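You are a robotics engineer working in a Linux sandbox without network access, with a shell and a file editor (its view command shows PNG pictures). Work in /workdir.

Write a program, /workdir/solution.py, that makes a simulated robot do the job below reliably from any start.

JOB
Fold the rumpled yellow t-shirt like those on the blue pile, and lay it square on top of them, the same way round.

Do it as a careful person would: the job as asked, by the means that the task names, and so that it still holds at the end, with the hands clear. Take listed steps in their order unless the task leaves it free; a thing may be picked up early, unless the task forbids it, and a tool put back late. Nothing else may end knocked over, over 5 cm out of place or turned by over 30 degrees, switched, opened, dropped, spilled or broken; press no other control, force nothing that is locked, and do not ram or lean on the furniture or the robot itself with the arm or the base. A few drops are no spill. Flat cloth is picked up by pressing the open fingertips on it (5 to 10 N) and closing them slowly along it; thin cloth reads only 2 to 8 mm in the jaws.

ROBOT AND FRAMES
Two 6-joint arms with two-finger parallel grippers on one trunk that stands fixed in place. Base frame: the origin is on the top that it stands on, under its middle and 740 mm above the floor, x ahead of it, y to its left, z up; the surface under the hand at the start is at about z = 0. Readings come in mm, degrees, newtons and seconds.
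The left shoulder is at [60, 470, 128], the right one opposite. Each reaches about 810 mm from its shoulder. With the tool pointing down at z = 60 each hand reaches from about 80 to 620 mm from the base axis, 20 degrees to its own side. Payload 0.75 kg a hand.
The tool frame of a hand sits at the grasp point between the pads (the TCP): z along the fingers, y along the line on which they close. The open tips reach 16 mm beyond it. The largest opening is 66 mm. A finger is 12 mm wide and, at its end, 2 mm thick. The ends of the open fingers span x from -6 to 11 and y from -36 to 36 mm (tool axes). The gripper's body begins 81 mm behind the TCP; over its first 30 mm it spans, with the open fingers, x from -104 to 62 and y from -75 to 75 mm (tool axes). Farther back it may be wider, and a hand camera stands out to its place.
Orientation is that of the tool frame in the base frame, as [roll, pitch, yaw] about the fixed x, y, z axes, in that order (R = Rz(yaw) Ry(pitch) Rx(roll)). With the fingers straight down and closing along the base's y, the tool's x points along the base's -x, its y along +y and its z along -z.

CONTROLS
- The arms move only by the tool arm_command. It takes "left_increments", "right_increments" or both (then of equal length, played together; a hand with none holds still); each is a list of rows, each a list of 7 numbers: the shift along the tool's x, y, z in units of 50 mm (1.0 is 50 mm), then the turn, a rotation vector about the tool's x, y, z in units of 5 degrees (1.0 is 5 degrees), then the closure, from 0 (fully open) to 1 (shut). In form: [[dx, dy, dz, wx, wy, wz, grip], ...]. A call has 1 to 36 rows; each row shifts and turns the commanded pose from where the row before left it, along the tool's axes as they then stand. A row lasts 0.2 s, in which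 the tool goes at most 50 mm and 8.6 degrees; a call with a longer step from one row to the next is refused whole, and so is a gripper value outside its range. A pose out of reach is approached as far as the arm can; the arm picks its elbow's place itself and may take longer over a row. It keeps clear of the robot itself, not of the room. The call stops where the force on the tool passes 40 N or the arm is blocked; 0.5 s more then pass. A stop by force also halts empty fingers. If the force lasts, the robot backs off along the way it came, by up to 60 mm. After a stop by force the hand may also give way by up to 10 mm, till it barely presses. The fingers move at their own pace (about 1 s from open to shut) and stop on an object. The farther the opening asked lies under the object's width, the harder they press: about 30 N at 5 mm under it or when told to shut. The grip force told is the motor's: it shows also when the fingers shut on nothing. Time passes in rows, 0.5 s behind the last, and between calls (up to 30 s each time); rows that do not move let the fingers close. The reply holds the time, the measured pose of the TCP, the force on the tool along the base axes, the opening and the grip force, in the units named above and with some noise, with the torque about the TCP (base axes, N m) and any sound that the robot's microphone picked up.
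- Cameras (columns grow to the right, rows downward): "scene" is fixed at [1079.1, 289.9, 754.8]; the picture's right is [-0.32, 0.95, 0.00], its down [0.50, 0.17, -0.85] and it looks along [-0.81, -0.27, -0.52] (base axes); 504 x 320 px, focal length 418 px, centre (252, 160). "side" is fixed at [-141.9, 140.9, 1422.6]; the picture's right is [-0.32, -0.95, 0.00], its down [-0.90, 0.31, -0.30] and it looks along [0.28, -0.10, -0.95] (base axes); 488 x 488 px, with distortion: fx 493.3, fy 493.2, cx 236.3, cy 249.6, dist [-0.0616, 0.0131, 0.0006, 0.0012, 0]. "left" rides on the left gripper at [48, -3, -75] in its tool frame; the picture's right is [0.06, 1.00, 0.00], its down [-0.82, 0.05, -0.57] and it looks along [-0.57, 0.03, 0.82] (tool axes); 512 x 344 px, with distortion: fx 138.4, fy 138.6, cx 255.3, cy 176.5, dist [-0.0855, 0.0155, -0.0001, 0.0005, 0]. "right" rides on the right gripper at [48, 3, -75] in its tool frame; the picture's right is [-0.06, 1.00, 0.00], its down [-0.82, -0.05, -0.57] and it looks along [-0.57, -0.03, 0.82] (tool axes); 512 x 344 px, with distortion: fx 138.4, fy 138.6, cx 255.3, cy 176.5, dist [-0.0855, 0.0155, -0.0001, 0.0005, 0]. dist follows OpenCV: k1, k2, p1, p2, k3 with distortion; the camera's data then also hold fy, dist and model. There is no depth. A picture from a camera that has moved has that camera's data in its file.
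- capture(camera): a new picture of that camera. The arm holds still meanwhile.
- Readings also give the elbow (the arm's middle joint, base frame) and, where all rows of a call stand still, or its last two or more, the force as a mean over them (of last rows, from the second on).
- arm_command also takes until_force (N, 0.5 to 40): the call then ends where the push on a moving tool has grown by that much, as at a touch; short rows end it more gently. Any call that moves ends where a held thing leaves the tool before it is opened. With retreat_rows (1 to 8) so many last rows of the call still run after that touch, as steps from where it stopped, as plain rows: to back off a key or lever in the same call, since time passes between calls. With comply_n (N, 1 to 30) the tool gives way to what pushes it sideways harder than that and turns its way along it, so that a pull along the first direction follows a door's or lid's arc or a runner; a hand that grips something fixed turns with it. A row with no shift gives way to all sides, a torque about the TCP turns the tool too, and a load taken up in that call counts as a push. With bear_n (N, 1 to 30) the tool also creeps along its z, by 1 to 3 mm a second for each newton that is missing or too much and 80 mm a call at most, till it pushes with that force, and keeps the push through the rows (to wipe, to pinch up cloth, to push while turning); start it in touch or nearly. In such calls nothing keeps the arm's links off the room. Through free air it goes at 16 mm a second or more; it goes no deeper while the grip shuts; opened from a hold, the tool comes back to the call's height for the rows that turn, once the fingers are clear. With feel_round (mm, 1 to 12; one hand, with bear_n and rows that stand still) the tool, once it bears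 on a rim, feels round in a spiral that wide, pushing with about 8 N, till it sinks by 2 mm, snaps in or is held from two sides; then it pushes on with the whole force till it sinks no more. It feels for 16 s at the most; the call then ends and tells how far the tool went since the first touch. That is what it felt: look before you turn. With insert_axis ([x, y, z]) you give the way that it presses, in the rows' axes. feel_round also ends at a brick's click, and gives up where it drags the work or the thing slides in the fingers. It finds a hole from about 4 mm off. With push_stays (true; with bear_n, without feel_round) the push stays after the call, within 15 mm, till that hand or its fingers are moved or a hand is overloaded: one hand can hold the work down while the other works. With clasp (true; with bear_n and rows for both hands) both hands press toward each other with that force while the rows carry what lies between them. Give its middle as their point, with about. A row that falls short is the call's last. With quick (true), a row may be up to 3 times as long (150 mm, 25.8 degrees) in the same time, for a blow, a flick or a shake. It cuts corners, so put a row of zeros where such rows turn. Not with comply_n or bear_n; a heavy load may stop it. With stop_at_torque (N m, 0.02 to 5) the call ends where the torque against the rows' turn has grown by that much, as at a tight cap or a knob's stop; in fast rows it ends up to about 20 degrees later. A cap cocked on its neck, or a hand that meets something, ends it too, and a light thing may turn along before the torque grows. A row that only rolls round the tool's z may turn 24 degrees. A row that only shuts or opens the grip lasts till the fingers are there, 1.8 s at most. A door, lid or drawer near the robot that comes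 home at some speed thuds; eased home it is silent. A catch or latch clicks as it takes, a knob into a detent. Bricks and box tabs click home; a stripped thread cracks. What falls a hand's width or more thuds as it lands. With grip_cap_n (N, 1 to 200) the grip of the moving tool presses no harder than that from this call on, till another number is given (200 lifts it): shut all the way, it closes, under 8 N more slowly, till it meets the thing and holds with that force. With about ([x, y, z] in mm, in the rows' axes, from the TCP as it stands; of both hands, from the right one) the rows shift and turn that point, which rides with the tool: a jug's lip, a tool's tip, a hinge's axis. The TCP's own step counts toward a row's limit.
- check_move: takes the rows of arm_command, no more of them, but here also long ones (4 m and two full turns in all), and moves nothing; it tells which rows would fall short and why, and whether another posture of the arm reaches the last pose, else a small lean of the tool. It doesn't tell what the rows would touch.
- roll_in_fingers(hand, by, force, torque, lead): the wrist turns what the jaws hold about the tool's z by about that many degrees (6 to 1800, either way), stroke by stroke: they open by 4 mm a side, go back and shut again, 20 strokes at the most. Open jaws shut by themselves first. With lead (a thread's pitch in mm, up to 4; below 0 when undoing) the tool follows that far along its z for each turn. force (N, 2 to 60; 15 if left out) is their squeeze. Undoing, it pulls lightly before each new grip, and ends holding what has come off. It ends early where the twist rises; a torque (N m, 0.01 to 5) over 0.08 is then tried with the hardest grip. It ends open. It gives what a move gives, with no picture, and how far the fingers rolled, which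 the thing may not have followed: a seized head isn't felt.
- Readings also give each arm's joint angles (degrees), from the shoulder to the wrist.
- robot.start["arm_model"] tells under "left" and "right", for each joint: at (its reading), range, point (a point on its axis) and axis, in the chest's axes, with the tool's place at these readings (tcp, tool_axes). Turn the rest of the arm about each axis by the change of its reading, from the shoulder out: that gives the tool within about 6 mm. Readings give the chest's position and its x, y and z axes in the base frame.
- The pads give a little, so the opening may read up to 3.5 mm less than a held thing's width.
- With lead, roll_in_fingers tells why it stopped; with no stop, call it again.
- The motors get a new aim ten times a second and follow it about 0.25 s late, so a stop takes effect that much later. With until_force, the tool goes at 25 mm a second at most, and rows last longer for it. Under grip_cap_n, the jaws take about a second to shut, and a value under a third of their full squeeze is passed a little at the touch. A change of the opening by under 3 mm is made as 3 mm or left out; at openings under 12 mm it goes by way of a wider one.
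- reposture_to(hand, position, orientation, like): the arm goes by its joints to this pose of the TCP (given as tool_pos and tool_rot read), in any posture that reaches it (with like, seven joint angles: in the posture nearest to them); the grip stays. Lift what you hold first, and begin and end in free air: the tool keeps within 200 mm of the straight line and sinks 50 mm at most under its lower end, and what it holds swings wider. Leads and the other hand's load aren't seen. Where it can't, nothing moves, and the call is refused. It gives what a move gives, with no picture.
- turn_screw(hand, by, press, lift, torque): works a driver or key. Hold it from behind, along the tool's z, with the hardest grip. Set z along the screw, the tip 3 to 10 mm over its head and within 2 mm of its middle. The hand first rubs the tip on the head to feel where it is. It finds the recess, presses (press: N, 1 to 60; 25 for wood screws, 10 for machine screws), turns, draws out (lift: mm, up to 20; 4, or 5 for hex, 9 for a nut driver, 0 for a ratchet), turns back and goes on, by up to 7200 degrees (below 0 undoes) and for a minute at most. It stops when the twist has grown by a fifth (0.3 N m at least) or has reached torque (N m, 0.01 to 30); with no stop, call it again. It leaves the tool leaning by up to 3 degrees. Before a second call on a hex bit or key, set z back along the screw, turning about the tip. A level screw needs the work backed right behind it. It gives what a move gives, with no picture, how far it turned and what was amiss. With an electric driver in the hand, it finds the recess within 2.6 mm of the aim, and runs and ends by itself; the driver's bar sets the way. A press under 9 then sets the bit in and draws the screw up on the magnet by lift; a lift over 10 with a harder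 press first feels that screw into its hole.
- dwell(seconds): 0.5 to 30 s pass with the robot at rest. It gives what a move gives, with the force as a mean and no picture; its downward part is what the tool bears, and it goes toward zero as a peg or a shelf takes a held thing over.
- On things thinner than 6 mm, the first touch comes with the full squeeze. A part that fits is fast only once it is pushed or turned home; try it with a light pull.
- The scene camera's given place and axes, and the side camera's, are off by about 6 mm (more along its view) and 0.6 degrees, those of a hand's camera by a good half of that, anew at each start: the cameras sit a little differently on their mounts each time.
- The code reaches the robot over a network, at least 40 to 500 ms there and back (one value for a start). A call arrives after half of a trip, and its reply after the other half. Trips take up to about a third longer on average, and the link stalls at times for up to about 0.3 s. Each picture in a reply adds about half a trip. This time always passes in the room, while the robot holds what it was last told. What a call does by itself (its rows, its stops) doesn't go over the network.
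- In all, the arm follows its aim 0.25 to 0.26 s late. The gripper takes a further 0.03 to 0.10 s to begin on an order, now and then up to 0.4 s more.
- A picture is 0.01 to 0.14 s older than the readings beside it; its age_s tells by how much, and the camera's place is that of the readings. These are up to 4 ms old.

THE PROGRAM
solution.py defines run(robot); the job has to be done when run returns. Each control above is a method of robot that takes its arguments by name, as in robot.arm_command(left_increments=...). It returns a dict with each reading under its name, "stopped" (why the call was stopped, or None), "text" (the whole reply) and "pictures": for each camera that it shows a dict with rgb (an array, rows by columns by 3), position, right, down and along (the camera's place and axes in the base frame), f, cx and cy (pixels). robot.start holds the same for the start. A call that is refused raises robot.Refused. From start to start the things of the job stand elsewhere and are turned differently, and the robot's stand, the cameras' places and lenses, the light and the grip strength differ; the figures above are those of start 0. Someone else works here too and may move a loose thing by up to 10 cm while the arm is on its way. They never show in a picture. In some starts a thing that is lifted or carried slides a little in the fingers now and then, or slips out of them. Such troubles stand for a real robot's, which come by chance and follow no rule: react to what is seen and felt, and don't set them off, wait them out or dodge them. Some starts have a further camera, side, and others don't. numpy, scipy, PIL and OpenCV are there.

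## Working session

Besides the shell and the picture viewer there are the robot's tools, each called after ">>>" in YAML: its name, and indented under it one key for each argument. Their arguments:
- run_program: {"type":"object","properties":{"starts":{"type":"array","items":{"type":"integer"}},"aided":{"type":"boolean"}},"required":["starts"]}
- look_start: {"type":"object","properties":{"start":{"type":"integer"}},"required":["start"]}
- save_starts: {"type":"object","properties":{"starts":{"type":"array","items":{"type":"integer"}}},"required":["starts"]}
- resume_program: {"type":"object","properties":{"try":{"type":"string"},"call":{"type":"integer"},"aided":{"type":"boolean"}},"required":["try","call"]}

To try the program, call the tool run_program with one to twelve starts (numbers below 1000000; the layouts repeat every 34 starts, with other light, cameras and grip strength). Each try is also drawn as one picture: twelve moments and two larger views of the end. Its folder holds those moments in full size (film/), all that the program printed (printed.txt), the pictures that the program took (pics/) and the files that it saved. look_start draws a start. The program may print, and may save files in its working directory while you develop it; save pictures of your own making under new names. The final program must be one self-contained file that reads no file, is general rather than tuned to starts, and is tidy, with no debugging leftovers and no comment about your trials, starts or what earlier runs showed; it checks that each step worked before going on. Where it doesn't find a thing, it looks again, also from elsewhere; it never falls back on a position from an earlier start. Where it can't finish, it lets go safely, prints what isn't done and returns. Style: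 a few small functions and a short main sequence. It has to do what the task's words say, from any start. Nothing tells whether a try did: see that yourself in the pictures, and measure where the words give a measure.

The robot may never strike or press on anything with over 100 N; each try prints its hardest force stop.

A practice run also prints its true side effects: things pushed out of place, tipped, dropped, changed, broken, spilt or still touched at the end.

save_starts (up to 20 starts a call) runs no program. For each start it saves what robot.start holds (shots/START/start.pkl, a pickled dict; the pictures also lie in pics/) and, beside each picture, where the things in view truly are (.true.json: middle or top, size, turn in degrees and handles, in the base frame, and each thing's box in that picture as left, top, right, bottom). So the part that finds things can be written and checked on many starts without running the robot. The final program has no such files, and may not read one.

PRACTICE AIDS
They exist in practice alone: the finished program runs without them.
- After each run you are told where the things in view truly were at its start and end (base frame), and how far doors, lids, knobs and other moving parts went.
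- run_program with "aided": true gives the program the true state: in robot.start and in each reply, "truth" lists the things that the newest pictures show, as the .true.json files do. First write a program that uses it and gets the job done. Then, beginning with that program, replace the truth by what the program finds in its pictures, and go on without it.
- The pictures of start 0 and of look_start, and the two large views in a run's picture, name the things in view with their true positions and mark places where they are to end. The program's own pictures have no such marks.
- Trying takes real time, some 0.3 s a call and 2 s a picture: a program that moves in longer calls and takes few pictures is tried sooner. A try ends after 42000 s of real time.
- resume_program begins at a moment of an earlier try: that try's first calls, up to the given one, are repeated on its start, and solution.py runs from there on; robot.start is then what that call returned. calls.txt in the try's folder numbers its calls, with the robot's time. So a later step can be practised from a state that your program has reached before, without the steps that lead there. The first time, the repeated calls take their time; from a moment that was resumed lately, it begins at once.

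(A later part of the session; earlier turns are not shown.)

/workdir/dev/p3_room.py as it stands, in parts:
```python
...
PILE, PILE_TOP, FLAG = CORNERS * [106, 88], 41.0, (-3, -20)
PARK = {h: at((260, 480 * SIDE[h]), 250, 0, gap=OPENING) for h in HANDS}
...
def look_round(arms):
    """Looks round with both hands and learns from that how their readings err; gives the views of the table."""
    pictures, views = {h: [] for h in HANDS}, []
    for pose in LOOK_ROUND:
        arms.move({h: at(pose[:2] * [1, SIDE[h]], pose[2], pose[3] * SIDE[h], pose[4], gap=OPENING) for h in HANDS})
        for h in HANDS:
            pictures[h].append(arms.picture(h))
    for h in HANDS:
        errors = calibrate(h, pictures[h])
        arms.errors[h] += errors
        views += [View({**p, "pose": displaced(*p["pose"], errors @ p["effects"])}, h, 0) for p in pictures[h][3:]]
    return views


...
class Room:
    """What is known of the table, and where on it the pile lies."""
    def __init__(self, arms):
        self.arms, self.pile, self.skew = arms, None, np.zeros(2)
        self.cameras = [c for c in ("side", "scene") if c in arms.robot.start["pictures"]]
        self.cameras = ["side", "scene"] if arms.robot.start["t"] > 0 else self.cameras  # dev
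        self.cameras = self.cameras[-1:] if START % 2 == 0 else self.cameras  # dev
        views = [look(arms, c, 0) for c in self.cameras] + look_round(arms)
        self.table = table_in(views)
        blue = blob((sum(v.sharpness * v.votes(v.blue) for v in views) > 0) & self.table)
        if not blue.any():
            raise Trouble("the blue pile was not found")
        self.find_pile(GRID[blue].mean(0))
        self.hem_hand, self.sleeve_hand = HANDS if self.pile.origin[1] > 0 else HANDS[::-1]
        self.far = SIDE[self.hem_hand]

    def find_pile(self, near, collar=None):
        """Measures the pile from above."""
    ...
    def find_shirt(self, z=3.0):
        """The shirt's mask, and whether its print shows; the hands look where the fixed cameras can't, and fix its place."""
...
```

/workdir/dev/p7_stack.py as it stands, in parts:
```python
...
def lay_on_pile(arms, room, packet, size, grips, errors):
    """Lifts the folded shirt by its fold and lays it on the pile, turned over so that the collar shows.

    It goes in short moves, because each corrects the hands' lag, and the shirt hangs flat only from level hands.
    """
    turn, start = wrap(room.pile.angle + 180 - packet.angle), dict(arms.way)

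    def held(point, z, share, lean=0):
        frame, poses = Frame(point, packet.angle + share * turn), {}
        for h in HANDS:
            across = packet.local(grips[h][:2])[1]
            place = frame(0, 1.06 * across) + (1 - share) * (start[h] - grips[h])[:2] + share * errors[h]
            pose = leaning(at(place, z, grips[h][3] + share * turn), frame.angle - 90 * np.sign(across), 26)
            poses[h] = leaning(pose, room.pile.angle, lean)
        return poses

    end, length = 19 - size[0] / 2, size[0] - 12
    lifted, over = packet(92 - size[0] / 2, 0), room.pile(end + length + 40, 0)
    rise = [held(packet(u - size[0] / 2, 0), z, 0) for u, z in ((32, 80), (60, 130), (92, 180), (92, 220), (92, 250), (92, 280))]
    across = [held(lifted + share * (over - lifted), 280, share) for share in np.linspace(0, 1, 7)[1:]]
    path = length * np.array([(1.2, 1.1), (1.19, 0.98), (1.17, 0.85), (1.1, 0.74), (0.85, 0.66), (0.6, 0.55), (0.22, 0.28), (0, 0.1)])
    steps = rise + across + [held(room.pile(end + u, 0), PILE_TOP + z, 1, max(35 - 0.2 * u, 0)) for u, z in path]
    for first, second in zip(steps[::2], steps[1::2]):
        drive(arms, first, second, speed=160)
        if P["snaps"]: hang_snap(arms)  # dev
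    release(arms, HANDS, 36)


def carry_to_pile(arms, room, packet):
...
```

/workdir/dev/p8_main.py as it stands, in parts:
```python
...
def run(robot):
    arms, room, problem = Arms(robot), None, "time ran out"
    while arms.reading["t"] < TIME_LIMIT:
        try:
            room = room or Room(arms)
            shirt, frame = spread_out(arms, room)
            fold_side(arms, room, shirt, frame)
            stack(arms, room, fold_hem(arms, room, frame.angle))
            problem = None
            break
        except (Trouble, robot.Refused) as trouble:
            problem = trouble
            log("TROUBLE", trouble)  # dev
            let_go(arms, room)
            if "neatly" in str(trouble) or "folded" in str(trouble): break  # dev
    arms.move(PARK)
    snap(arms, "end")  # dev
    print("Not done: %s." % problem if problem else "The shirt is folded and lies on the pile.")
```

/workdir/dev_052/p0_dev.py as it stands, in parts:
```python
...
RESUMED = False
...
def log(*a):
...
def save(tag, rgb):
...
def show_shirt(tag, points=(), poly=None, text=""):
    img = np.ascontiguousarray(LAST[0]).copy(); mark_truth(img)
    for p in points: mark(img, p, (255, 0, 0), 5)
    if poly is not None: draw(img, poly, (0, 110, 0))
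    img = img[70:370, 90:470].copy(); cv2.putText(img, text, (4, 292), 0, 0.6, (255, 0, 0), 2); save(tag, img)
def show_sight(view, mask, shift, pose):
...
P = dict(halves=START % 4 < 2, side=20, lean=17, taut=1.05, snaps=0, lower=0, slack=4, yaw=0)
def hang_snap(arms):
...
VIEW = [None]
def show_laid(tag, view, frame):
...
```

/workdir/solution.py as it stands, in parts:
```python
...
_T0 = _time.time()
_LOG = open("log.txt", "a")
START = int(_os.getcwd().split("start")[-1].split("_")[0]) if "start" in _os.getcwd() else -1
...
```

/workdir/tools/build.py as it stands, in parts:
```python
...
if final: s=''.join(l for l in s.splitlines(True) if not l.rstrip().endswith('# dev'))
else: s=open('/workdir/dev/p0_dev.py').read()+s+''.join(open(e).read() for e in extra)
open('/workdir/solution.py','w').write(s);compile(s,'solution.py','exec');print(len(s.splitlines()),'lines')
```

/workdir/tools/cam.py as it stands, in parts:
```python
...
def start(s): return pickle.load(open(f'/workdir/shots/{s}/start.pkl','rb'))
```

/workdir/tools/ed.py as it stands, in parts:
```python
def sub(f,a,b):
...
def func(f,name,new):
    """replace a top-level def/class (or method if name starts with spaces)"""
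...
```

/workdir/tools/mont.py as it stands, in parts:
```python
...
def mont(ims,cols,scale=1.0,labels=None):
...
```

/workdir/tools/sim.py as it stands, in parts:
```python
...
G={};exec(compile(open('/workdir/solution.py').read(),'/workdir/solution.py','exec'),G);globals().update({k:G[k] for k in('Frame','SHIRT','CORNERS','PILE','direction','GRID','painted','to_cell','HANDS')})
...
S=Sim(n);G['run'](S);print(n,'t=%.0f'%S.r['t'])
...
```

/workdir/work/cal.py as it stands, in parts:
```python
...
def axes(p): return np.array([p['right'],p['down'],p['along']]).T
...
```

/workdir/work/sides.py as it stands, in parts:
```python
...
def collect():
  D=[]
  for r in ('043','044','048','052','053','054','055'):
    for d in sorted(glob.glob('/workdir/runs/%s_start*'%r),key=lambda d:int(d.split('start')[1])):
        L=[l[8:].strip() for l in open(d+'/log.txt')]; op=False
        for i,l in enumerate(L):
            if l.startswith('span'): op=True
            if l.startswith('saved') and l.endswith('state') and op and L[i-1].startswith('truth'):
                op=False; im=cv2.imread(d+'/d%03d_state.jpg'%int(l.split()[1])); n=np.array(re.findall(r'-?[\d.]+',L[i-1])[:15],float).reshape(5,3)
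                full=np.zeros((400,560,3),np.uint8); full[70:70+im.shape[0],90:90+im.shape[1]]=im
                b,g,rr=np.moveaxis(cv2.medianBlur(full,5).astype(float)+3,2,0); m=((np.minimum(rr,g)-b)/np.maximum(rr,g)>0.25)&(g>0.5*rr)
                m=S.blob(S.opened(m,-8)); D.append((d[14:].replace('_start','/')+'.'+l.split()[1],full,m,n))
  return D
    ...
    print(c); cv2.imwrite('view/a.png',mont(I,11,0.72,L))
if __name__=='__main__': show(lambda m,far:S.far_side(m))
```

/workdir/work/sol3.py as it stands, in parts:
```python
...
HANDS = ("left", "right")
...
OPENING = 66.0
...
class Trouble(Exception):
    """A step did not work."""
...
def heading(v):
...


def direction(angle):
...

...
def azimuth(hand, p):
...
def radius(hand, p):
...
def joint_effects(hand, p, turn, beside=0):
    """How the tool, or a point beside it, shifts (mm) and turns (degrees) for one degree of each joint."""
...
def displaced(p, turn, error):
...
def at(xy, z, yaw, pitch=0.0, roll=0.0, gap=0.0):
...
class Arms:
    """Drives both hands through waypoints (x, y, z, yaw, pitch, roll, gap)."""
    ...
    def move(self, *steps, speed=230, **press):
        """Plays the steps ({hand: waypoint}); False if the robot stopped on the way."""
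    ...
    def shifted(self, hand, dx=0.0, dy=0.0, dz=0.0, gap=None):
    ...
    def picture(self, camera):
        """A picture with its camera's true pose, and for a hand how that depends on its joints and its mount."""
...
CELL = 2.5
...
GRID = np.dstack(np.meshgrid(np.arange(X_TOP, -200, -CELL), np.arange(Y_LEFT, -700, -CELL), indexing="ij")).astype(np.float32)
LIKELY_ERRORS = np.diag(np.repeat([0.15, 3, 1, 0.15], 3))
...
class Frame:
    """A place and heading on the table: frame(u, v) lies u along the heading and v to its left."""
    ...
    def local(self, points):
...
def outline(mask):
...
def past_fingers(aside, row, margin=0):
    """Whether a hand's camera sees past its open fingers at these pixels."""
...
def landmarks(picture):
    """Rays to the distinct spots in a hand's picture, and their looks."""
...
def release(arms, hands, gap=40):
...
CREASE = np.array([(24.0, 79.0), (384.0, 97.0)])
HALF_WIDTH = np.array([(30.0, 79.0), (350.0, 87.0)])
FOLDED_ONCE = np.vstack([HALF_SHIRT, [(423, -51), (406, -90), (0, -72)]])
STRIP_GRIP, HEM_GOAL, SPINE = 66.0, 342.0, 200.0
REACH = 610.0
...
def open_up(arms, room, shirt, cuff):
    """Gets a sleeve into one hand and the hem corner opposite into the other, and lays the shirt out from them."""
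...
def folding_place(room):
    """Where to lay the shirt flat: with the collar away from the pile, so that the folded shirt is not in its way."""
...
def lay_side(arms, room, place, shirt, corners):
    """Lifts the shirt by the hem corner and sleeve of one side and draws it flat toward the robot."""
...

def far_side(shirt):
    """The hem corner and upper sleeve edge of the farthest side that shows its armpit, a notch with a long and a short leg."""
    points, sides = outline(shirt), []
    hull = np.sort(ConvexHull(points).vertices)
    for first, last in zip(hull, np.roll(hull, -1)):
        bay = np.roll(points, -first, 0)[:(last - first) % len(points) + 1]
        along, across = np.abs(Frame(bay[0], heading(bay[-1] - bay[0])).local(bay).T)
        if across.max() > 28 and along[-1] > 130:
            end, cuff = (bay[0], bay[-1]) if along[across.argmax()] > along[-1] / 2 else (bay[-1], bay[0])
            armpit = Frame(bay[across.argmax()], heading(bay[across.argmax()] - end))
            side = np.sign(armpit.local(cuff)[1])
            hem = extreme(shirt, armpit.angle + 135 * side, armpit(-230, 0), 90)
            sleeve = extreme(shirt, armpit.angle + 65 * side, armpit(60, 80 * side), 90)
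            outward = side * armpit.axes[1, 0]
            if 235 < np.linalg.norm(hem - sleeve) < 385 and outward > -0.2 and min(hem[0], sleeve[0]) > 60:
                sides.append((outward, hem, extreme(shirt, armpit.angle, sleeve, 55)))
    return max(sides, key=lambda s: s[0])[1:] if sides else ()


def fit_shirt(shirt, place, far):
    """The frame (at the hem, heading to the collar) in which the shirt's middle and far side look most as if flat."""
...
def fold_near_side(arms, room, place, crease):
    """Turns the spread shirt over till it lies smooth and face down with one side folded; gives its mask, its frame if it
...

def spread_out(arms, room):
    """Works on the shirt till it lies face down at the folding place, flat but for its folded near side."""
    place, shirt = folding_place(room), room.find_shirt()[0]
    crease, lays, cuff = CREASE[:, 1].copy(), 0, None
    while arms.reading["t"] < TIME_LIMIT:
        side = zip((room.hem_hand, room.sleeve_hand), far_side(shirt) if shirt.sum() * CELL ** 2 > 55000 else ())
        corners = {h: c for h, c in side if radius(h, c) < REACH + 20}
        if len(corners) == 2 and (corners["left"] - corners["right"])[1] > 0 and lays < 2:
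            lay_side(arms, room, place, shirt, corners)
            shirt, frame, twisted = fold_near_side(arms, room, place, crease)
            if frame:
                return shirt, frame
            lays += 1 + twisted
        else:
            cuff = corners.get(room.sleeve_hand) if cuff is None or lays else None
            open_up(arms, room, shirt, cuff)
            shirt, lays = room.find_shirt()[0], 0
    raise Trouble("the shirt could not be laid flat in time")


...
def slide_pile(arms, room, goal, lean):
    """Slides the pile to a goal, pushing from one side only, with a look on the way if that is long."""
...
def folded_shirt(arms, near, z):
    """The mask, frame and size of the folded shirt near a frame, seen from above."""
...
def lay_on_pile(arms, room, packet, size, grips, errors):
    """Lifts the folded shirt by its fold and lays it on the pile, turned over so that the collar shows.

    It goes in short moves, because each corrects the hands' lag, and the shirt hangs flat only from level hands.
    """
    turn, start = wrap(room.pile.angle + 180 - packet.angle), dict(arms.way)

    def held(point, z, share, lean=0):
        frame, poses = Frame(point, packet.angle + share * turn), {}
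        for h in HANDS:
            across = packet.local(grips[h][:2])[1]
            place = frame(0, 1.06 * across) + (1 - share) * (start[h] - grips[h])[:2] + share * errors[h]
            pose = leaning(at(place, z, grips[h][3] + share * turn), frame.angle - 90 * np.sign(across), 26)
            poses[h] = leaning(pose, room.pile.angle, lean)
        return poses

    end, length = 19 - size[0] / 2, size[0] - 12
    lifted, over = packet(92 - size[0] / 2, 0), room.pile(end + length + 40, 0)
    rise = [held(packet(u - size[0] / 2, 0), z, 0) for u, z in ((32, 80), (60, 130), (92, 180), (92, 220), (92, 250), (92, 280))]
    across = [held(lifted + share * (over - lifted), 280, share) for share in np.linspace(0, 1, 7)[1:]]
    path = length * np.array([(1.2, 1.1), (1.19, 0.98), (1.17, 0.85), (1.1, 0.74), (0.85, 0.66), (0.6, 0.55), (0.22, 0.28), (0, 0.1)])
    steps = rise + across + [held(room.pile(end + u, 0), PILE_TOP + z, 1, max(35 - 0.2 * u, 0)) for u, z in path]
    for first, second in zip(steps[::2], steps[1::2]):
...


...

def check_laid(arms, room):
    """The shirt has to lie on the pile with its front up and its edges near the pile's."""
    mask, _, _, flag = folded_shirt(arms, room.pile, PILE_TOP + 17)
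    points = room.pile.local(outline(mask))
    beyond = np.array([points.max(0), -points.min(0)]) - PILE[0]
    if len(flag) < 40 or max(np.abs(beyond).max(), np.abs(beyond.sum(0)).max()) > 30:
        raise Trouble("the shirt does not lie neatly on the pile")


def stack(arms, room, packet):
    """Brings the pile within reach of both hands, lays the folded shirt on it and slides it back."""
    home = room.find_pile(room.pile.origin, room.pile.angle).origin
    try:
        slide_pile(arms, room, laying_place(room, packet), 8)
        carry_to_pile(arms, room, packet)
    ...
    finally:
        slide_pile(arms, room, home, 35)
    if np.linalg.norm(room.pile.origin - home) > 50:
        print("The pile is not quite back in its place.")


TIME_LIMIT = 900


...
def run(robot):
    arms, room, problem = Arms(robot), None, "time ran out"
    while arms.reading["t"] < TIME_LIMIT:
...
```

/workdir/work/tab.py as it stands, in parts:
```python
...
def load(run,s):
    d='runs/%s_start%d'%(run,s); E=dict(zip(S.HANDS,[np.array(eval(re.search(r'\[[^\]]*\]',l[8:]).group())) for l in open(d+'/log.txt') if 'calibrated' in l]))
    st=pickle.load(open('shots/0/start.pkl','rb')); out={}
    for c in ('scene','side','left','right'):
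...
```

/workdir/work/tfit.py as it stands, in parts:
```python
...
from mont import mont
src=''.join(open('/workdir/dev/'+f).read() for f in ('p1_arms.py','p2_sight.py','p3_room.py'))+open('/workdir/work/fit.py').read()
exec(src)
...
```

View /workdir/view/a.png

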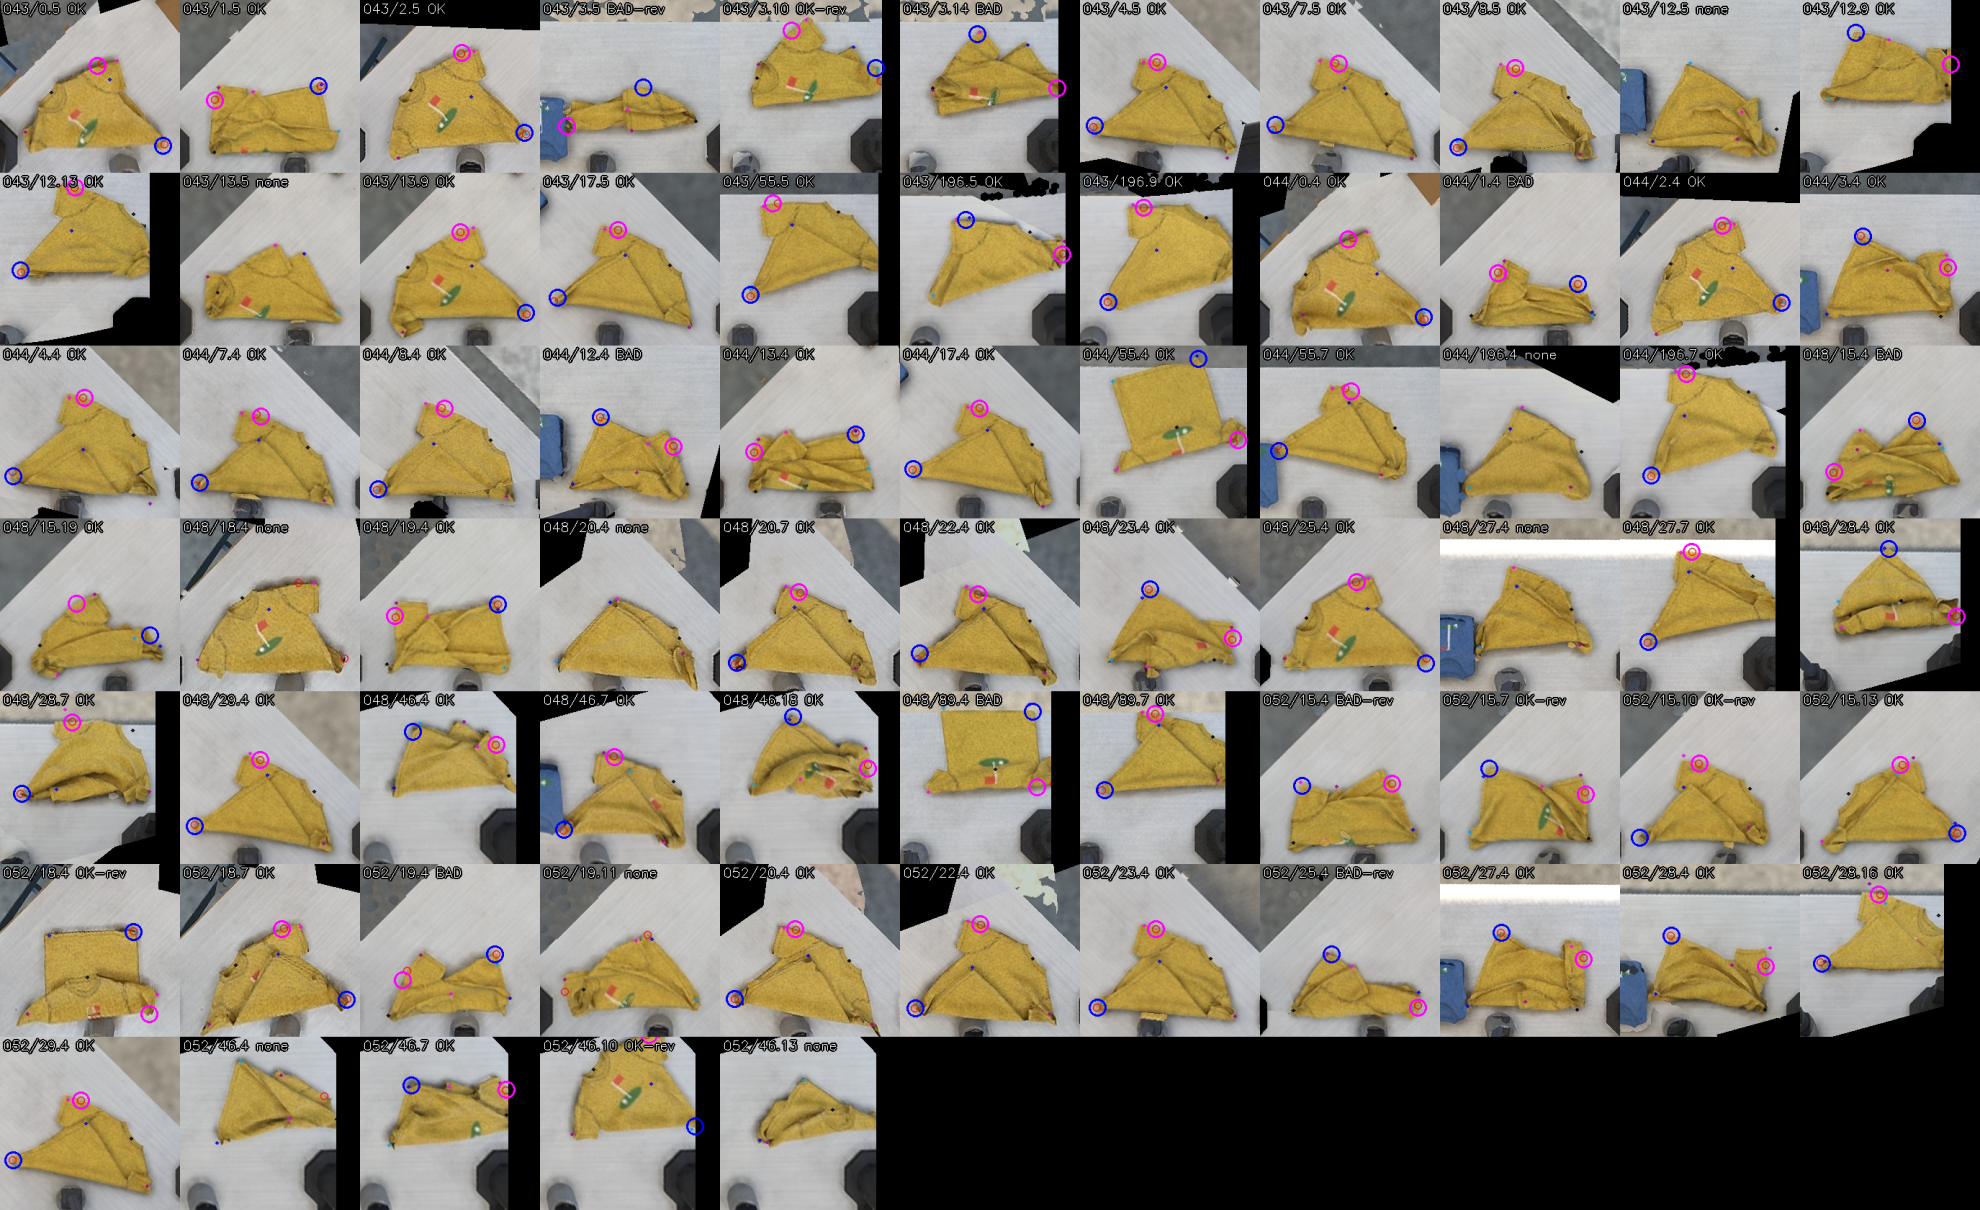

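```bash
cd /workdir; cat > /tmp/e.py <<'EOF'
import sys; sys.path.insert(0,'tools')
from ed import *
sub('p5_spread.py','def far_side(shirt):','def far_side(shirt, hem_side):')
sub('p5_spread.py','''        along, across = np.abs(Frame(bay[0], heading(bay[-1] - bay[0])).local(bay).T)
''','''        bay = bay if (bay[0] - bay[-1])[1] * hem_side > 0 else bay[::-1]
        along, across = np.abs(Frame(bay[0], heading(bay[-1] - bay[0])).local(bay).T)
''')
sub('p5_spread.py','along[across.argmax()] > along[-1] / 2','along[across.argmax()] > 0.3 * along[-1]')
func('p5_spread.py','spread_out','''
def spread_out(arms, room, afresh):
    """Works on the shirt till it lies face down at the folding place, flat but for its folded near side."""
    place, shirt = folding_place(room), room.find_shirt()[0]
    crease, lays, by_cuff = CREASE[:, 1].copy(), 2 * afresh, False
    if RESUMED:  # dev
        return shirt, fit_shirt(shirt, place, room.far)[0]  # dev
    while arms.reading["t"] < TIME_LIMIT:
        side = zip((room.hem_hand, room.sleeve_hand), far_side(shirt, room.far) if shirt.sum() * CELL ** 2 > 55000 else ())
        corners = {h: c for h, c in side if radius(h, c) < REACH + 20}
        log("state", "side", "", len(corners), round(shirt.sum() * CELL ** 2 / 1000))  # dev
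        show_shirt("state", list(corners.values()))  # dev
        if len(corners) == 2 and (corners["left"] - corners["right"])[1] > 0 and lays < 2:
            lay_side(arms, room, place, shirt, corners)
            shirt, frame, twisted = fold_near_side(arms, room, place, crease)
            if frame:
                return shirt, frame
            lays, by_cuff = lays + 1 + twisted, True
        else:
            cuff = corners.get(room.sleeve_hand) if by_cuff else None
            open_up(arms, room, shirt, cuff)
            shirt, lays, by_cuff = room.find_shirt()[0], 0, cuff is None
    raise Trouble("the shirt could not be laid flat in time")
''')
sub('p5_spread.py','66.0, 342.0, 200.0','66.0, 338.0, 200.0')
sub('p5_spread.py','(350.0, 87.0)','(350.0, 88.0)')
sub('p7_stack.py','''        if P["snaps"]: hang_snap(arms)  # dev
    release(arms, HANDS, 36)
''','''        if P["snaps"]: hang_snap(arms)  # dev
    arms.move(*({h: arms.shifted(h, *-back * room.pile.axes[0], up, 36) for h in HANDS} for back, up in ((0, 0), (20, 10), (50, 20))), speed=80)
    release(arms, HANDS, 36)
''')
sub('p7_stack.py','turned over so that the collar shows.','turned over so that the collar shows; strokes the fold down.')
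func('p7_stack.py','check_laid','''
def check_laid(arms, room):
    """The shirt has to lie on the pile with its print where theirs is and its edges near theirs."""
    mask, _, _, flag = folded_shirt(arms, room.pile, PILE_TOP + 17)
    points = room.pile.local(outline(mask))
    beyond = np.array([points.max(0), -points.min(0)]) - PILE[0]
    filled = mask.sum() * CELL ** 2 / np.ptp(points, axis=0).prod()
    show_laid("laid", VIEW[0], room.pile)  # dev
    log("laid", beyond.T.round().tolist(), room.pile.local(flag.mean(0)).round() if len(flag) else None, round(filled * 100), TRUTH)  # dev
    obliques(arms, room)  # dev
    centred = len(flag) > 40 and (np.abs(room.pile.local(flag.mean(0)) - FLAG) < (35, 20)).all()
    if not (centred and filled > 0.8 and np.abs(beyond - 2).max() < 19 and np.abs(beyond.sum(0) - 9).max() < 19):
        raise Trouble("the shirt does not lie neatly on the pile")
''')
sub('p7_stack.py','''    home = room.find_pile(room.pile.origin, room.pile.angle).origin
''','''    left_at = room.pile.origin
    if np.linalg.norm(room.find_pile(left_at, room.pile.angle).origin - left_at) > 15:
        room.home = room.pile.origin
''')
sub('p7_stack.py','slide_pile(arms, room, home, 35)','slide_pile(arms, room, room.home, 35)')
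sub('p7_stack.py','room.pile.origin - home)','room.pile.origin - room.home)')
sub('p3_room.py','''        self.find_pile(GRID[blue].mean(0))''','''        self.home = self.find_pile(GRID[blue].mean(0)).origin''')
sub('p8_main.py','''    while arms.reading["t"] < TIME_LIMIT:
        try:
            room = room or Room(arms)
            shirt, frame = spread_out(arms, room)''','''    for attempt in range(12):
        try:
            room = room or Room(arms)
            shirt, frame = spread_out(arms, room, afresh=attempt % 2 == 0)''')
sub('p8_main.py','''break  # dev
''','''break  # dev
        if arms.reading["t"] > TIME_LIMIT - RESERVE:
            break
''')
sub('p8_main.py','''TIME_LIMIT = 900
TIME_LIMIT = 320  # dev''','''TIME_LIMIT, RESERVE = 1600, 500
TIME_LIMIT, RESERVE = 340, 60  # dev''')
sub('p8_main.py','''arms, room, problem = Arms(robot), None, "time ran out"''','''arms, room = Arms(robot), None''')
sub('p0_dev.py','img = img[70:370, 90:470]','img = img[60:350, 90:510]')
sub('p0_dev.py','(4, 292)','(4, 284)')
open('dev/p0_dev.py','a').write('''def obliques(arms, room):
    for h in HANDS:
        try:
            yaw = azimuth(h, room.pile.origin); p = at(room.pile.origin - 165 * direction(yaw), 125, yaw, 50, gap=OPENING)
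            if radius(h, p) < 240: continue
            arms.move({**PARK, h: p + [0, 0, 130, 0, 0, 0, 0]}, {h: p}); save("obl", cv2.resize(arms.picture(h)["rgb"][10:190, 126:386], None, fx=2, fy=2, interpolation=cv2.INTER_CUBIC)); arms.move({h: p + [0, 0, 130, 0, 0, 0, 0]})
        except Trouble as e: log("obl", e)
''')
EOF
python /tmp/e.py; python tools/build.py final; cp solution.py work/sol3.py; sed -i 's/S.far_side(m))/S.far_side(m,far))/; s/full\[70:70+im.shape\[0\],90/o=70 if im.shape[0]==300 else 60; full[o:o+im.shape[0],90/' work/sides.py; python work/sides.py; python tools/build.py; for n in 0 3; do timeout 280 python tools/sim.py $n 2>&1 | tail -3; done
```

```text
1177 lines
{'OK': 50, 'BAD': 11, 'none': 9, 'OK-rev': 1}
1288 lines
 plan [200.  -12.5] 0 4
Not done: the shirt's end was not seen.
0 t=306
 crease [ 97. 115.] [ 0. 85.]
Not done: the shirt could not be laid flat in time.
3 t=479
```

```bash
cd /workdir; cat > work/sides2.py <<'EOF'
from sides import *
from scipy.spatial import ConvexHull
rows=[]
for name,im,m,n in D:
    s=int(name.split('/')[1].split('.')[0]); far=-1 if s%34 in (0,1,2,5,6,9,10,13,15,18,19,25,31) else 1
    points=S.outline(m); hull=np.sort(ConvexHull(points).vertices)
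    for first,last in zip(hull,np.roll(hull,-1)):
        bay=np.roll(points,-first,0)[:(last-first)%len(points)+1]; bay=bay if (bay[0]-bay[-1])[1]*far>0 else bay[::-1]
        along,across=np.abs(S.Frame(bay[0],S.heading(bay[-1]-bay[0])).local(bay).T)
        if across.max()>28 and along[-1]>130:
            k=across.argmax(); nm=lambda p:'HHSSN'[np.linalg.norm(n[:,:2]-p,axis=1).argmin()]+'%d'%np.linalg.norm(n[:,:2]-p,axis=1).min()
            rows.append((round(along[k]/along[-1],2),name,int(np.linalg.norm(bay[k]-bay[0])),int(np.linalg.norm(bay[k]-bay[-1])),nm(bay[0]),nm(bay[-1]),int(across.max())))
for r in sorted(rows):
    if r[0]<0.68: print(*r)
EOF
cd work; python sides2.py; cd ..; tail -30 tools/sim.py
```

```text
            elif (L:=up('lay_side')) and 'line' in L:
                f=L['place'];s.lays+=1;s.red=f(220,0) if s.lays==1 else None
                s.poly=f(SHIRT);s.flat=f
            elif (L:=up('turn_over')) and 'line' in L: s.red=None;s.poly=s.flat(G['FOLDED_ONCE']*[1,L['room'].far])
            elif (L:=up('fold_hem')): s.poly=s.flat([(200,90),(423,90),(423,-90),(200,-90)])
            elif (L:=up('fold_side')): s.poly=s.flat([(0,82),(420,92),(420,-92),(0,-82)])
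            elif up('lay_on_pile'): s.on=True
        if (L:=up('push_pile')) and 'back' in L: s.pile=Frame(L['path'][-1].origin,L['pile'].angle+L['path'][-1].angle-L['path'][0].angle)
        return r
    def capture(s,camera):
        p=dict(s.start['pictures'][camera])
        if camera in HANDS:
            Q0=R.from_euler('xyz',s.start[camera+'_tool_rot'],degrees=True);Q=R.from_euler('xyz',s.r[camera+'_tool_rot'],degrees=True)*Q0.inv()
            p['position']=Q.apply(np.array(p['position'])-s.start[camera+'_tool_pos'])+s.r[camera+'_tool_pos']
            for k in('right','down','along'): p[k]=Q.apply(np.array(p[k],float))
        p['dist']=[0]*5;H,W=p['rgb'].shape[:2];u,v=np.meshgrid(np.arange(W),np.arange(H))
        ray=((u-p['cx'])/p['f'])[...,None]*np.array(p['right'])+((v-p['cy'])/p.get('fy',p['f']))[...,None]*np.array(p['down'])+np.array(p['along'])
        img=np.full((H,W,3),120,np.uint8)
        def put(mask,z,col):
            t=(z-p['position'][2])/np.minimum(ray[...,2],-1e-3);c=to_cell(np.array(p['position'][:2])+t[...,None]*ray[...,:2]).astype(np.float32)
            img[cv2.remap(mask.astype(np.uint8),c[...,0],c[...,1],cv2.INTER_NEAREST)>0]=col
        put(s.table,0,(205,205,205))
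        if not s.on: put(painted(s.poly),3,(190,152,58))
        if s.red is not None: put(painted(s.red+CORNERS*18),3,(220,70,60))
        put(painted(s.pile(PILE)),41,(60,100,165));put(painted(s.pile(CORNERS*15+[-78,0])),41,(50,130,70))
        if s.on: put(painted(s.pile(PILE*1.03)),60,(190,152,58))
        put(painted(s.pile(CORNERS*16+[-3,-20])),60 if s.on else 41,(220,70,60))
        p['rgb']=img;s.r['t']+=0.3;return {'pictures':{camera:p}}
S=Sim(n);G['run'](S);print(n,'t=%.0f'%S.r['t'])
os.system(r"grep -v ' t=\|saved\|sight\|closed' log.txt | cut -c8-150 | head -40")Traceback (most recent call last):
  File "/workdir/work/sides2.py", line 1, in <module>
    from sides import *
  File "/workdir/work/sides.py", line 4, in <module>
    from mont import mont
ModuleNotFoundError: No module named 'mont'
```

```bash
cd /workdir; python work/sides2.py; timeout 200 python tools/sim.py 0 2>&1 | head -24
```

```text
0.08 052/18.7 50 448 H47 S43 30
0.08 052/46.10 39 320 S80 H12 29
0.25 048/89.4 88 198 S30 H16 61
0.28 052/18.4 66 145 S14 H19 39
0.31 052/46.10 95 193 S17 H69 44
0.32 052/15.10 105 203 S28 H23 49
0.35 052/15.4 100 178 H142 N34 30
0.4 052/46.7 76 106 N184 N51 36
0.44 052/15.7 136 170 S11 H52 53
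0.46 043/3.5 88 102 H65 S71 30
0.46 052/25.4 135 158 H50 S18 46
0.47 044/12.4 155 176 H23 N80 29
0.49 043/3.10 111 115 S19 H15 64
0.49 052/15.4 143 146 H39 S14 50
0.51 052/46.4 197 190 H26 N31 29
0.52 048/46.18 128 120 H37 S98 33
0.54 043/1.5 181 154 H16 S17 37
0.54 048/15.19 125 110 H49 S16 65
0.56 043/196.5 93 76 N56 S27 32
0.57 043/3.14 110 96 S15 H15 74
0.6 052/19.11 246 168 H36 N94 36
0.61 048/46.7 154 108 H20 S28 61
0.62 043/12.5 102 67 S72 N43 31
0.62 044/1.4 160 107 H114 S17 52
0.62 048/18.4 164 112 H13 S18 63
0.62 052/15.13 169 109 H28 S28 36
0.62 052/23.4 180 120 H18 S19 54
0.63 052/18.4 197 127 H16 S33 62
0.64 043/196.9 195 120 H25 S24 61
0.64 043/55.5 191 117 H10 S15 55
0.64 044/3.4 185 113 H21 S19 57
0.64 048/22.4 179 115 H11 S20 63
0.65 048/23.4 185 103 S40 N60 33
0.65 048/27.7 194 107 H20 S16 34
0.65 048/28.7 202 114 H41 S39 32
0.66 043/4.5 191 112 H16 S14 63
0.66 048/29.4 182 107 H13 S30 58
0.66 052/19.4 178 113 H36 S15 78
0.66 052/28.16 194 112 H13 S44 62
0.67 043/17.5 196 107 H16 S18 54
0.67 044/17.4 199 112 H15 S17 65
0.67 044/196.7 228 117 H13 S26 43
0.67 048/15.4 142 91 H111 S11 67
 calibrated [-0.0, 0.1, 0.1, 0.1, -0.2, -0.0, 0.2, 0.2, 0.2, 0.1, 0.2, 0.1] [785, np.float64(11.819), np.float64(0.09)]
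 calibrated [0.3, -0.0, -0.0, -0.8, 21.0, 3.3, -0.8, 0.0, 0.2, 0.1, -0.0, 0.0] [855, np.float64(8.835), np.float64(0.04)]
 TROUBLE the blue pile could not be measured
 calibrated [-0.4, 0.2, 0.0, 1.2, 9.2, 1.3, 5.4, 1.2, 5.2, 0.2, 0.3, 0.1] [820, np.float64(6.86), np.float64(0.06)]
 calibrated [0.7, -0.1, 0.0, -2.0, 11.0, -4.3, 3.0, -0.8, -1.6, 0.0, -0.1, -0.1] [846, np.float64(11.636), np.float64(0.03)]
 TROUBLE the right hand cannot reach [ 199. -410.  326.]
 calibrated [-1.7, -0.0, 0.1, 5.0, 19.4, -6.9, 1.3, 1.2, -1.1, -0.0, 0.4, 0.2] [419, np.float64(10.399), np.float64(0.05)]
 calibrated [4.1, 0.1, 0.0, -12.2, -10.1, 18.1, 0.7, -0.4, -0.1, 0.0, -0.2, -0.1] [445, np.float64(7.408), np.float64(0.03)]
 TROUBLE the blue pile could not be measured
 calibrated [0.8, -0.2, -0.4, -2.7, 20.2, -0.1, 1.1, 8.7, -0.4, 0.3, 0.2, 0.1] [617, np.float64(3.618), np.float64(0.16)]
 calibrated [-6.8, -0.0, 0.1, 20.3, -10.5, -30.9, 1.2, 0.6, -0.7, -0.1, 0.0, -0.1] [268, np.float64(6.724), np.float64(0.05)]
 pile [ 303. -384.] 60 None None None
 plan [ 237.5 -162.5] 90 207
 state side  0 27
 plan [175.   87.5] -90 412
 TROUBLE the shirt's end was not seen
 plan [200.  -12.5] 0 4
 plan [ 237.5 -162.5] 90 207
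 state side  0 19
 plan [175.   87.5] -90 412
 TROUBLE the shirt's end was not seen
 plan [200.  -12.5] 0 4
 plan [ 237.5 -162.5] 90 207
 state side  0 19
```

```bash
cd /workdir; cat > /tmp/e.py <<'EOF'
import sys; sys.path.insert(0,'tools')
from ed import *
sub('p5_spread.py','> 0.3 * along[-1]','> 0.45 * along[-1]')
func('p2_sight.py','calibrate','''
def calibrate(pictures):
    """The errors of an arm's joints and camera mount that make the rays to each landmark in its pictures meet; none if few do."""
    marks, errors = [landmarks(p) for p in pictures], np.zeros(12)
    pairs = [(i, j, marks[i][0][best.queryIdx], marks[j][0][best.trainIdx]) for i, j in combinations(range(len(marks)), 2)
             for best, second in cv2.BFMatcher().knnMatch(marks[i][1], marks[j][1], k=2) if best.distance < 0.7 * second.distance]
    if not pairs:
        return errors
    first, second, rays, others = map(np.array, zip(*pairs))
    cameras, effects = np.array([p["pose"][0] for p in pictures]), np.array([p["effects"] for p in pictures])

    def apart(errors):
        places, turns = displaced(cameras, Rotation.identity(), errors @ LIKELY_ERRORS @ effects)
        a, b, base = turns[first].apply(rays), turns[second].apply(others), places[second] - places[first]
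        return np.degrees((np.cross(base, a) * b).sum(1) / np.linalg.norm(np.c_[np.cross(base, a), np.cross(base, b)], axis=1))

    def misfit(errors, tolerance):
        angles = apart(errors) / tolerance
        return np.r_[np.sign(angles) * np.sqrt(np.log1p(angles ** 2)), errors]

    for tolerance in (2, 0.6, 0.25):
        errors = least_squares(misfit, errors, args=(tolerance,)).x
    log("calibrated", (errors @ LIKELY_ERRORS).round(1).tolist(), len(pairs), (np.abs(apart(errors)) < 0.2).sum())  # dev
    return errors @ LIKELY_ERRORS * ((np.abs(apart(errors)) < 0.2).sum() > 40 + len(pairs) / 5)
''')
sub('p3_room.py','calibrate(h, pictures[h])','calibrate(pictures[h])')
EOF
python /tmp/e.py;  python tools/build.py final; cp solution.py work/sol3.py; python tools/build.py
cat > work/cal9.py <<'EOF'
import sys,os; sys.path.insert(0,'work')
from tab import *
os.makedirs('/tmp/x',exist_ok=True); src=open('solution.py').read().replace('open("log.txt", "a")','__import__("sys").stdout'); G={}; exec(src,G)
st=pickle.load(open('shots/0/start.pkl','rb'))
for s in (28,22,89,46,20):
    for c in S.HANDS:
        P=[]
        for f in sorted(glob.glob('runs/052_start%d/pics/*_%s.png'%(s,c)))[1:9]:
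            p=json.load(open(f[:-4]+'.json')); p['rgb']=np.ascontiguousarray(cv2.imread(f)[...,::-1]); ax=np.array([p[k] for k in ('right','down','along')]); p['pose']=np.array(p['position']),R.from_matrix(ax.T)
            T0=R.from_euler('xyz',st[c+'_tool_rot'],degrees=True); q=st['pictures'][c]
            mount=T0.inv()*R.from_matrix(np.array([q['right'],q['down'],q['along']]).T); off=T0.inv().apply(q['position']-np.array(st[c+'_tool_pos'])); T=p['pose'][1]*mount.inv()
            p['effects']=np.vstack([S.joint_effects(c,p['pose'][0]-T.apply(off),T,T.apply(off)),np.kron(np.eye(2),ax)]); P.append(p)
        print(s,c,end=' '); G['calibrate'](P)
EOF
python work/cal9.py; for n in 0 3; do timeout 200 python tools/sim.py $n 2>&1 | tail -4; done
```

```text
1179 lines
1289 lines
28 left [    2] calibrated [-0.3, 0.1, 0.0, 0.9, -0.3, -5.3, 0.3, 0.6, 0.1, 0.1, 0.0, 0.0] 431 156
28 right [    3] calibrated [-0.7, -0.0, -0.1, 2.2, -3.1, 3.1, -0.4, 0.4, -0.9, -0.1, 0.1, 0.1] 594 277
22 left [    5] calibrated [-0.0, 0.1, 0.1, 0.1, 0.5, 1.1, -0.0, 0.8, -0.4, -0.0, -0.1, -0.1] 627 164
22 right [    6] calibrated [-0.2, 0.1, 0.1, 0.7, -0.6, -1.0, 0.2, 0.8, 0.5, -0.2, 0.1, 0.0] 636 322
89 left [    8] calibrated [-0.1, -0.1, -0.2, 0.4, 0.1, -3.0, -0.5, 0.5, 1.1, -0.2, -0.2, -0.1] 696 300
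89 right [    9] calibrated [0.3, -0.0, -0.1, -1.0, -1.7, -0.3, -0.2, 0.0, 1.2, 0.1, -0.1, -0.0] 646 260
46 left [   11] calibrated [-0.8, 0.2, 0.1, 2.3, 0.4, -1.2, 0.4, -0.1, 0.2, -0.1, -0.1, -0.1] 492 152
46 right [   12] calibrated [-0.3, -0.1, -0.1, 1.0, 0.9, -2.2, -0.9, -0.3, 0.8, -0.0, 0.2, 0.2] 619 304
20 left [   13] calibrated [0.6, 0.1, 0.1, -1.9, -0.3, 1.2, -0.9, -0.4, -1.7, 0.0, -0.1, -0.1] 582 200
20 right [   15] calibrated [-0.6, -0.0, -0.1, 1.9, -0.9, 0.4, -1.0, -0.5, 1.5, -0.1, 0.1, 0.1] 776 439
 plan [75. 50.] 10 310
 TROUBLE the shirt could not be laid flat in time
Not done: the shirt could not be laid flat in time.
0 t=346
 push to [118. 204.] 181
 pile [118. 202.] 182 None None None
The shirt is folded and lies on the pile.
3 t=249
```

```bash
cd /workdir; cat > work/cal10.py <<'EOF'
import sys,os; sys.path.insert(0,'work')
from tab import *
from itertools import combinations
I=[]
for s,c in ((22,'left'),(46,'left')):
    fs=sorted(glob.glob('runs/052_start%d/pics/*_%s.png'%(s,c)))[1:9]; K=[]
    for f in fs:
        grey=cv2.resize(cv2.imread(f).mean(2).astype(np.uint8),None,fx=2,fy=2,interpolation=cv2.INTER_CUBIC); rows,cols=np.indices(grey.shape)/2
        K.append(cv2.SIFT_create(800,contrastThreshold=0.02).detectAndCompute(grey,np.uint8(S.past_fingers(cols-255,rows,6)&(rows<285))))
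    ims=[cv2.imread(f) for f in fs]
    for i,j in combinations(range(8),2):
        M=[a for a,b in cv2.BFMatcher().knnMatch(K[i][1],K[j][1],k=2) if a.distance<0.7*b.distance]; print((i,j),len(M),len({m.trainIdx for m in M}),end='; ')
        for m in M:
            for k,q in((i,m.queryIdx),(j,m.trainIdx)): cv2.circle(ims[k],tuple(int(v/2) for v in K[k][0][q].pt),2,(0,0,255),-1)
    print([len(k[0]) for k in K]); I+=ims
cv2.imwrite('view/a.png',mont(I[:8],4,0.8,['']*8))
EOF
python work/cal10.py;  timeout 200 python tools/sim.py 0 2>&1 | head -14
```

```text
(0, 1) 51 30; (0, 2) 23 15; (0, 3) 15 12; (0, 4) 24 16; (0, 5) 24 14; (0, 6) 30 24; (0, 7) 29 6; (1, 2) 12 12; (1, 3) 16 12; (1, 4) 14 12; (1, 5) 10 8; (1, 6) 14 14; (1, 7) 13 11; (2, 3) 40 37; (2, 4) 15 13; (2, 5) 24 15; (2, 6) 25 17; (2, 7) 33 14; (3, 4) 16 14; (3, 5) 28 26; (3, 6) 30 23; (3, 7) 36 19; (4, 5) 9 7; (4, 6) 24 13; (4, 7) 23 6; (5, 6) 18 16; (5, 7) 17 12; (6, 7) 14 11; [360, 506, 501, 516, 307, 435, 356, 293]
(0, 1) 37 34; (0, 2) 10 7; (0, 3) 14 14; (0, 4) 34 26; (0, 5) 9 7; (0, 6) 24 21; (0, 7) 11 9; (1, 2) 26 19; (1, 3) 26 14; (1, 4) 26 15; (1, 5) 15 9; (1, 6) 17 12; (1, 7) 13 11; (2, 3) 34 31; (2, 4) 18 12; (2, 5) 19 16; (2, 6) 2 2; (2, 7) 16 15; (3, 4) 33 12; (3, 5) 19 15; (3, 6) 5 5; (3, 7) 19 19; (4, 5) 9 8; (4, 6) 13 12; (4, 7) 10 10; (5, 6) 7 6; (5, 7) 9 8; (6, 7) 16 11; [401, 504, 544, 473, 381, 311, 341, 314]
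 calibrated [-0.0, 0.1, 0.1, 0.1, -0.2, -0.0, 0.2, 0.2, 0.2, 0.1, 0.2, 0.1] 785 67
 calibrated [0.3, -0.0, -0.0, -0.8, 21.0, 3.3, -0.8, 0.0, 0.2, 0.1, -0.0, 0.0] 855 32
 pile [ 414. -370.] 46 None None None
 plan [ 212.5 -175. ] 85 269
 state side  0 27
 plan [237.5  62.5] -90 88
 plan [262.5 -62.5] 90 199
 span 440.1740164356975
 plan [75. 50.] 10 310
 skew [0.1 0.1]
 state side  2 75
 state 0.994 up 9 0 [ 213. -175.] 85.0
 state 0.995 down 8 1 [ 213. -176.] 85.0
 crease [79. 97.] [70. 84.]
```

View /workdir/view/a.png

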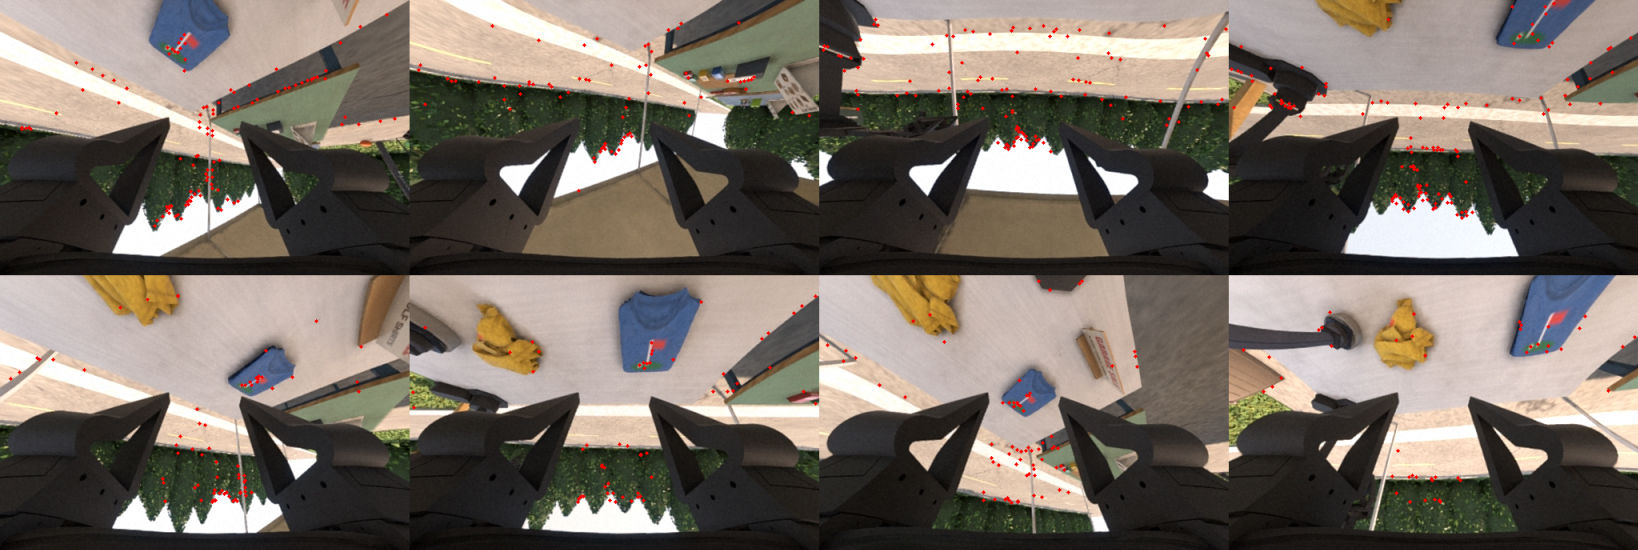

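```bash
cd /workdir; python - <<'EOF'
import sys; sys.path.insert(0,'tools')
from ed import *
sub('p2_sight.py','> 40 + len(pairs) / 5','> 30 + len(pairs) / 10')
EOF
python tools/build.py; timeout 200 python tools/sim.py 0 2>&1 | sed -n 14,26p
```

```text
1289 lines
 crease [79. 97.] [70. 84.]
 strip [420. 182.] [234.  35.] 85.03025817871094
 pile [ 414. -370.] 46 None None None
 push to [ 317. -256.] 35
 pile [ 319. -254.] 35 None None None
 push to [ 265. -170.] 29
 pile [ 265. -170.] 30 None None None
 packet [219. 178.] [239. 134.] 85.2363510131836
 flag left [-1.  0.] 180
 flag right [-1.  0.] 180
 straddled {'left': 7.0, 'right': 7.0}
 pile [ 265. -170.] 30 None None None
 push to [ 348. -295.] 38
```

```bash
cd /workdir; grep -n chdir tools/sim.py; f=$(ls -t $(find /tmp /workdir/work /workdir/view -name log.txt 2>/dev/null) | head -1); echo $f; grep -A16 straddled $f | cut -c1-170 | head -18; grep TROUBLE $f
```

```text
6:n=int(sys.argv[1]);wrong=len(sys.argv)>2 and sys.argv[2]=='wrong';d=f'/tmp/fake_start{n}';os.system(f'rm -rf {d}');os.makedirs(d);os.chdir(d)
/tmp/fake_start0/log.txt
[   13] straddled {'left': 7.0, 'right': 7.0}
[   13] t=216.1 | l [302, 78, 149] e[0, 3, 5] w7.0 F[0, 0, 1] | r [170, 86, 148] e[2, 0, 4] w7.0 F[0, 0, -1]  
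[   13] t=217.8 | l [304, 106, 241] e[0, -1, 6] w7.0 F[0, 0, 1] | r [167, 114, 246] e[-3, 0, 13] w7.0 F[0, 0, -1]  
[   13] t=218.9 | l [302, 109, 298] e[0, 0, 3] w7.0 F[0, 0, 1] | r [173, 110, 299] e[2, -1, 7] w7.0 F[0, 0, -1]  
[   13] t=221.4 | l [346, 78, 289] e[2, -2, -5] w7.0 F[0, 0, 1] | r [238, 8, 291] e[0, -1, -3] w7.0 F[0, 0, -1]  
[   13] t=223.3 | l [356, 35, 294] e[-5, 0, 1] w7.0 F[0, 0, 1] | r [331, -80, 293] e[1, 3, -1] w7.0 F[0, 0, -1]  
[   13] t=225.2 | l [369, -42, 293] e[-1, -2, 0] w7.0 F[0, 0, 1] | r [430, -146, 292] e[0, 0, -2] w7.0 F[0, 0, -1]  
[   13] t=226.3 | l [367, -39, 260] e[-2, 2, 3] w7.0 F[0, 0, 1] | r [427, -148, 259] e[-3, -2, 2] w7.0 F[0, 0, -1]  
[   13] t=227.4 | l [352, -49, 209] e[-1, 1, 2] w7.0 F[0, 0, 1] | r [411, -156, 208] e[-2, 0, 1] w7.0 F[0, 0, -1]  
[   13] t=228.9 | l [261, -104, 166] e[0, -2, -2] w7.0 F[0, 0, 1] | r [320, -208, 167] e[-1, 0, -1] w7.0 F[0, 0, -1]  
[   14] t=231.0 | l [146, -165, 71] e[-2, 0, -1] w7.0 F[0, 0, 1] | r [205, -268, 73] e[-3, 1, -1] w7.0 F[0, 0, -1]  
[   14] t=232.7 | l [104, -188, 98] e[-1, 0, 7] w36.0 F[0, 0, 1] | r [168, -286, 102] e[2, 4, 5] w36.0 F[0, 0, -1]  
[   14] t=233.6 | l [105, -186, 145] e[0, 0, 6] w36.0 F[0, 0, 1]  
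[   14] t=238.1 | l [261, 478, 273] e[1, -2, 7] w66.0 F[0, 0, 1]  
[   14] t=239.0 | r [167, -288, 148] e[1, 2, 3] w36.0 F[0, 0, -1]  
[   14] t=243.1 | r [263, -480, 265] e[3, 0, -1] w66.0 F[0, 0, -1]  
[   14] t=245.4 | l [259, 479, 265] e[-1, -1, -1] w66.0 F[0, 0, 1] | r [286, -131, 305] e[-4, 2, -1] w66.0 F[0, 0, -1]  
[   14] TROUBLE the left hand cannot reach [  84. -172.  190.]
[   17] TROUBLE the shirt could not be laid flat in time
```

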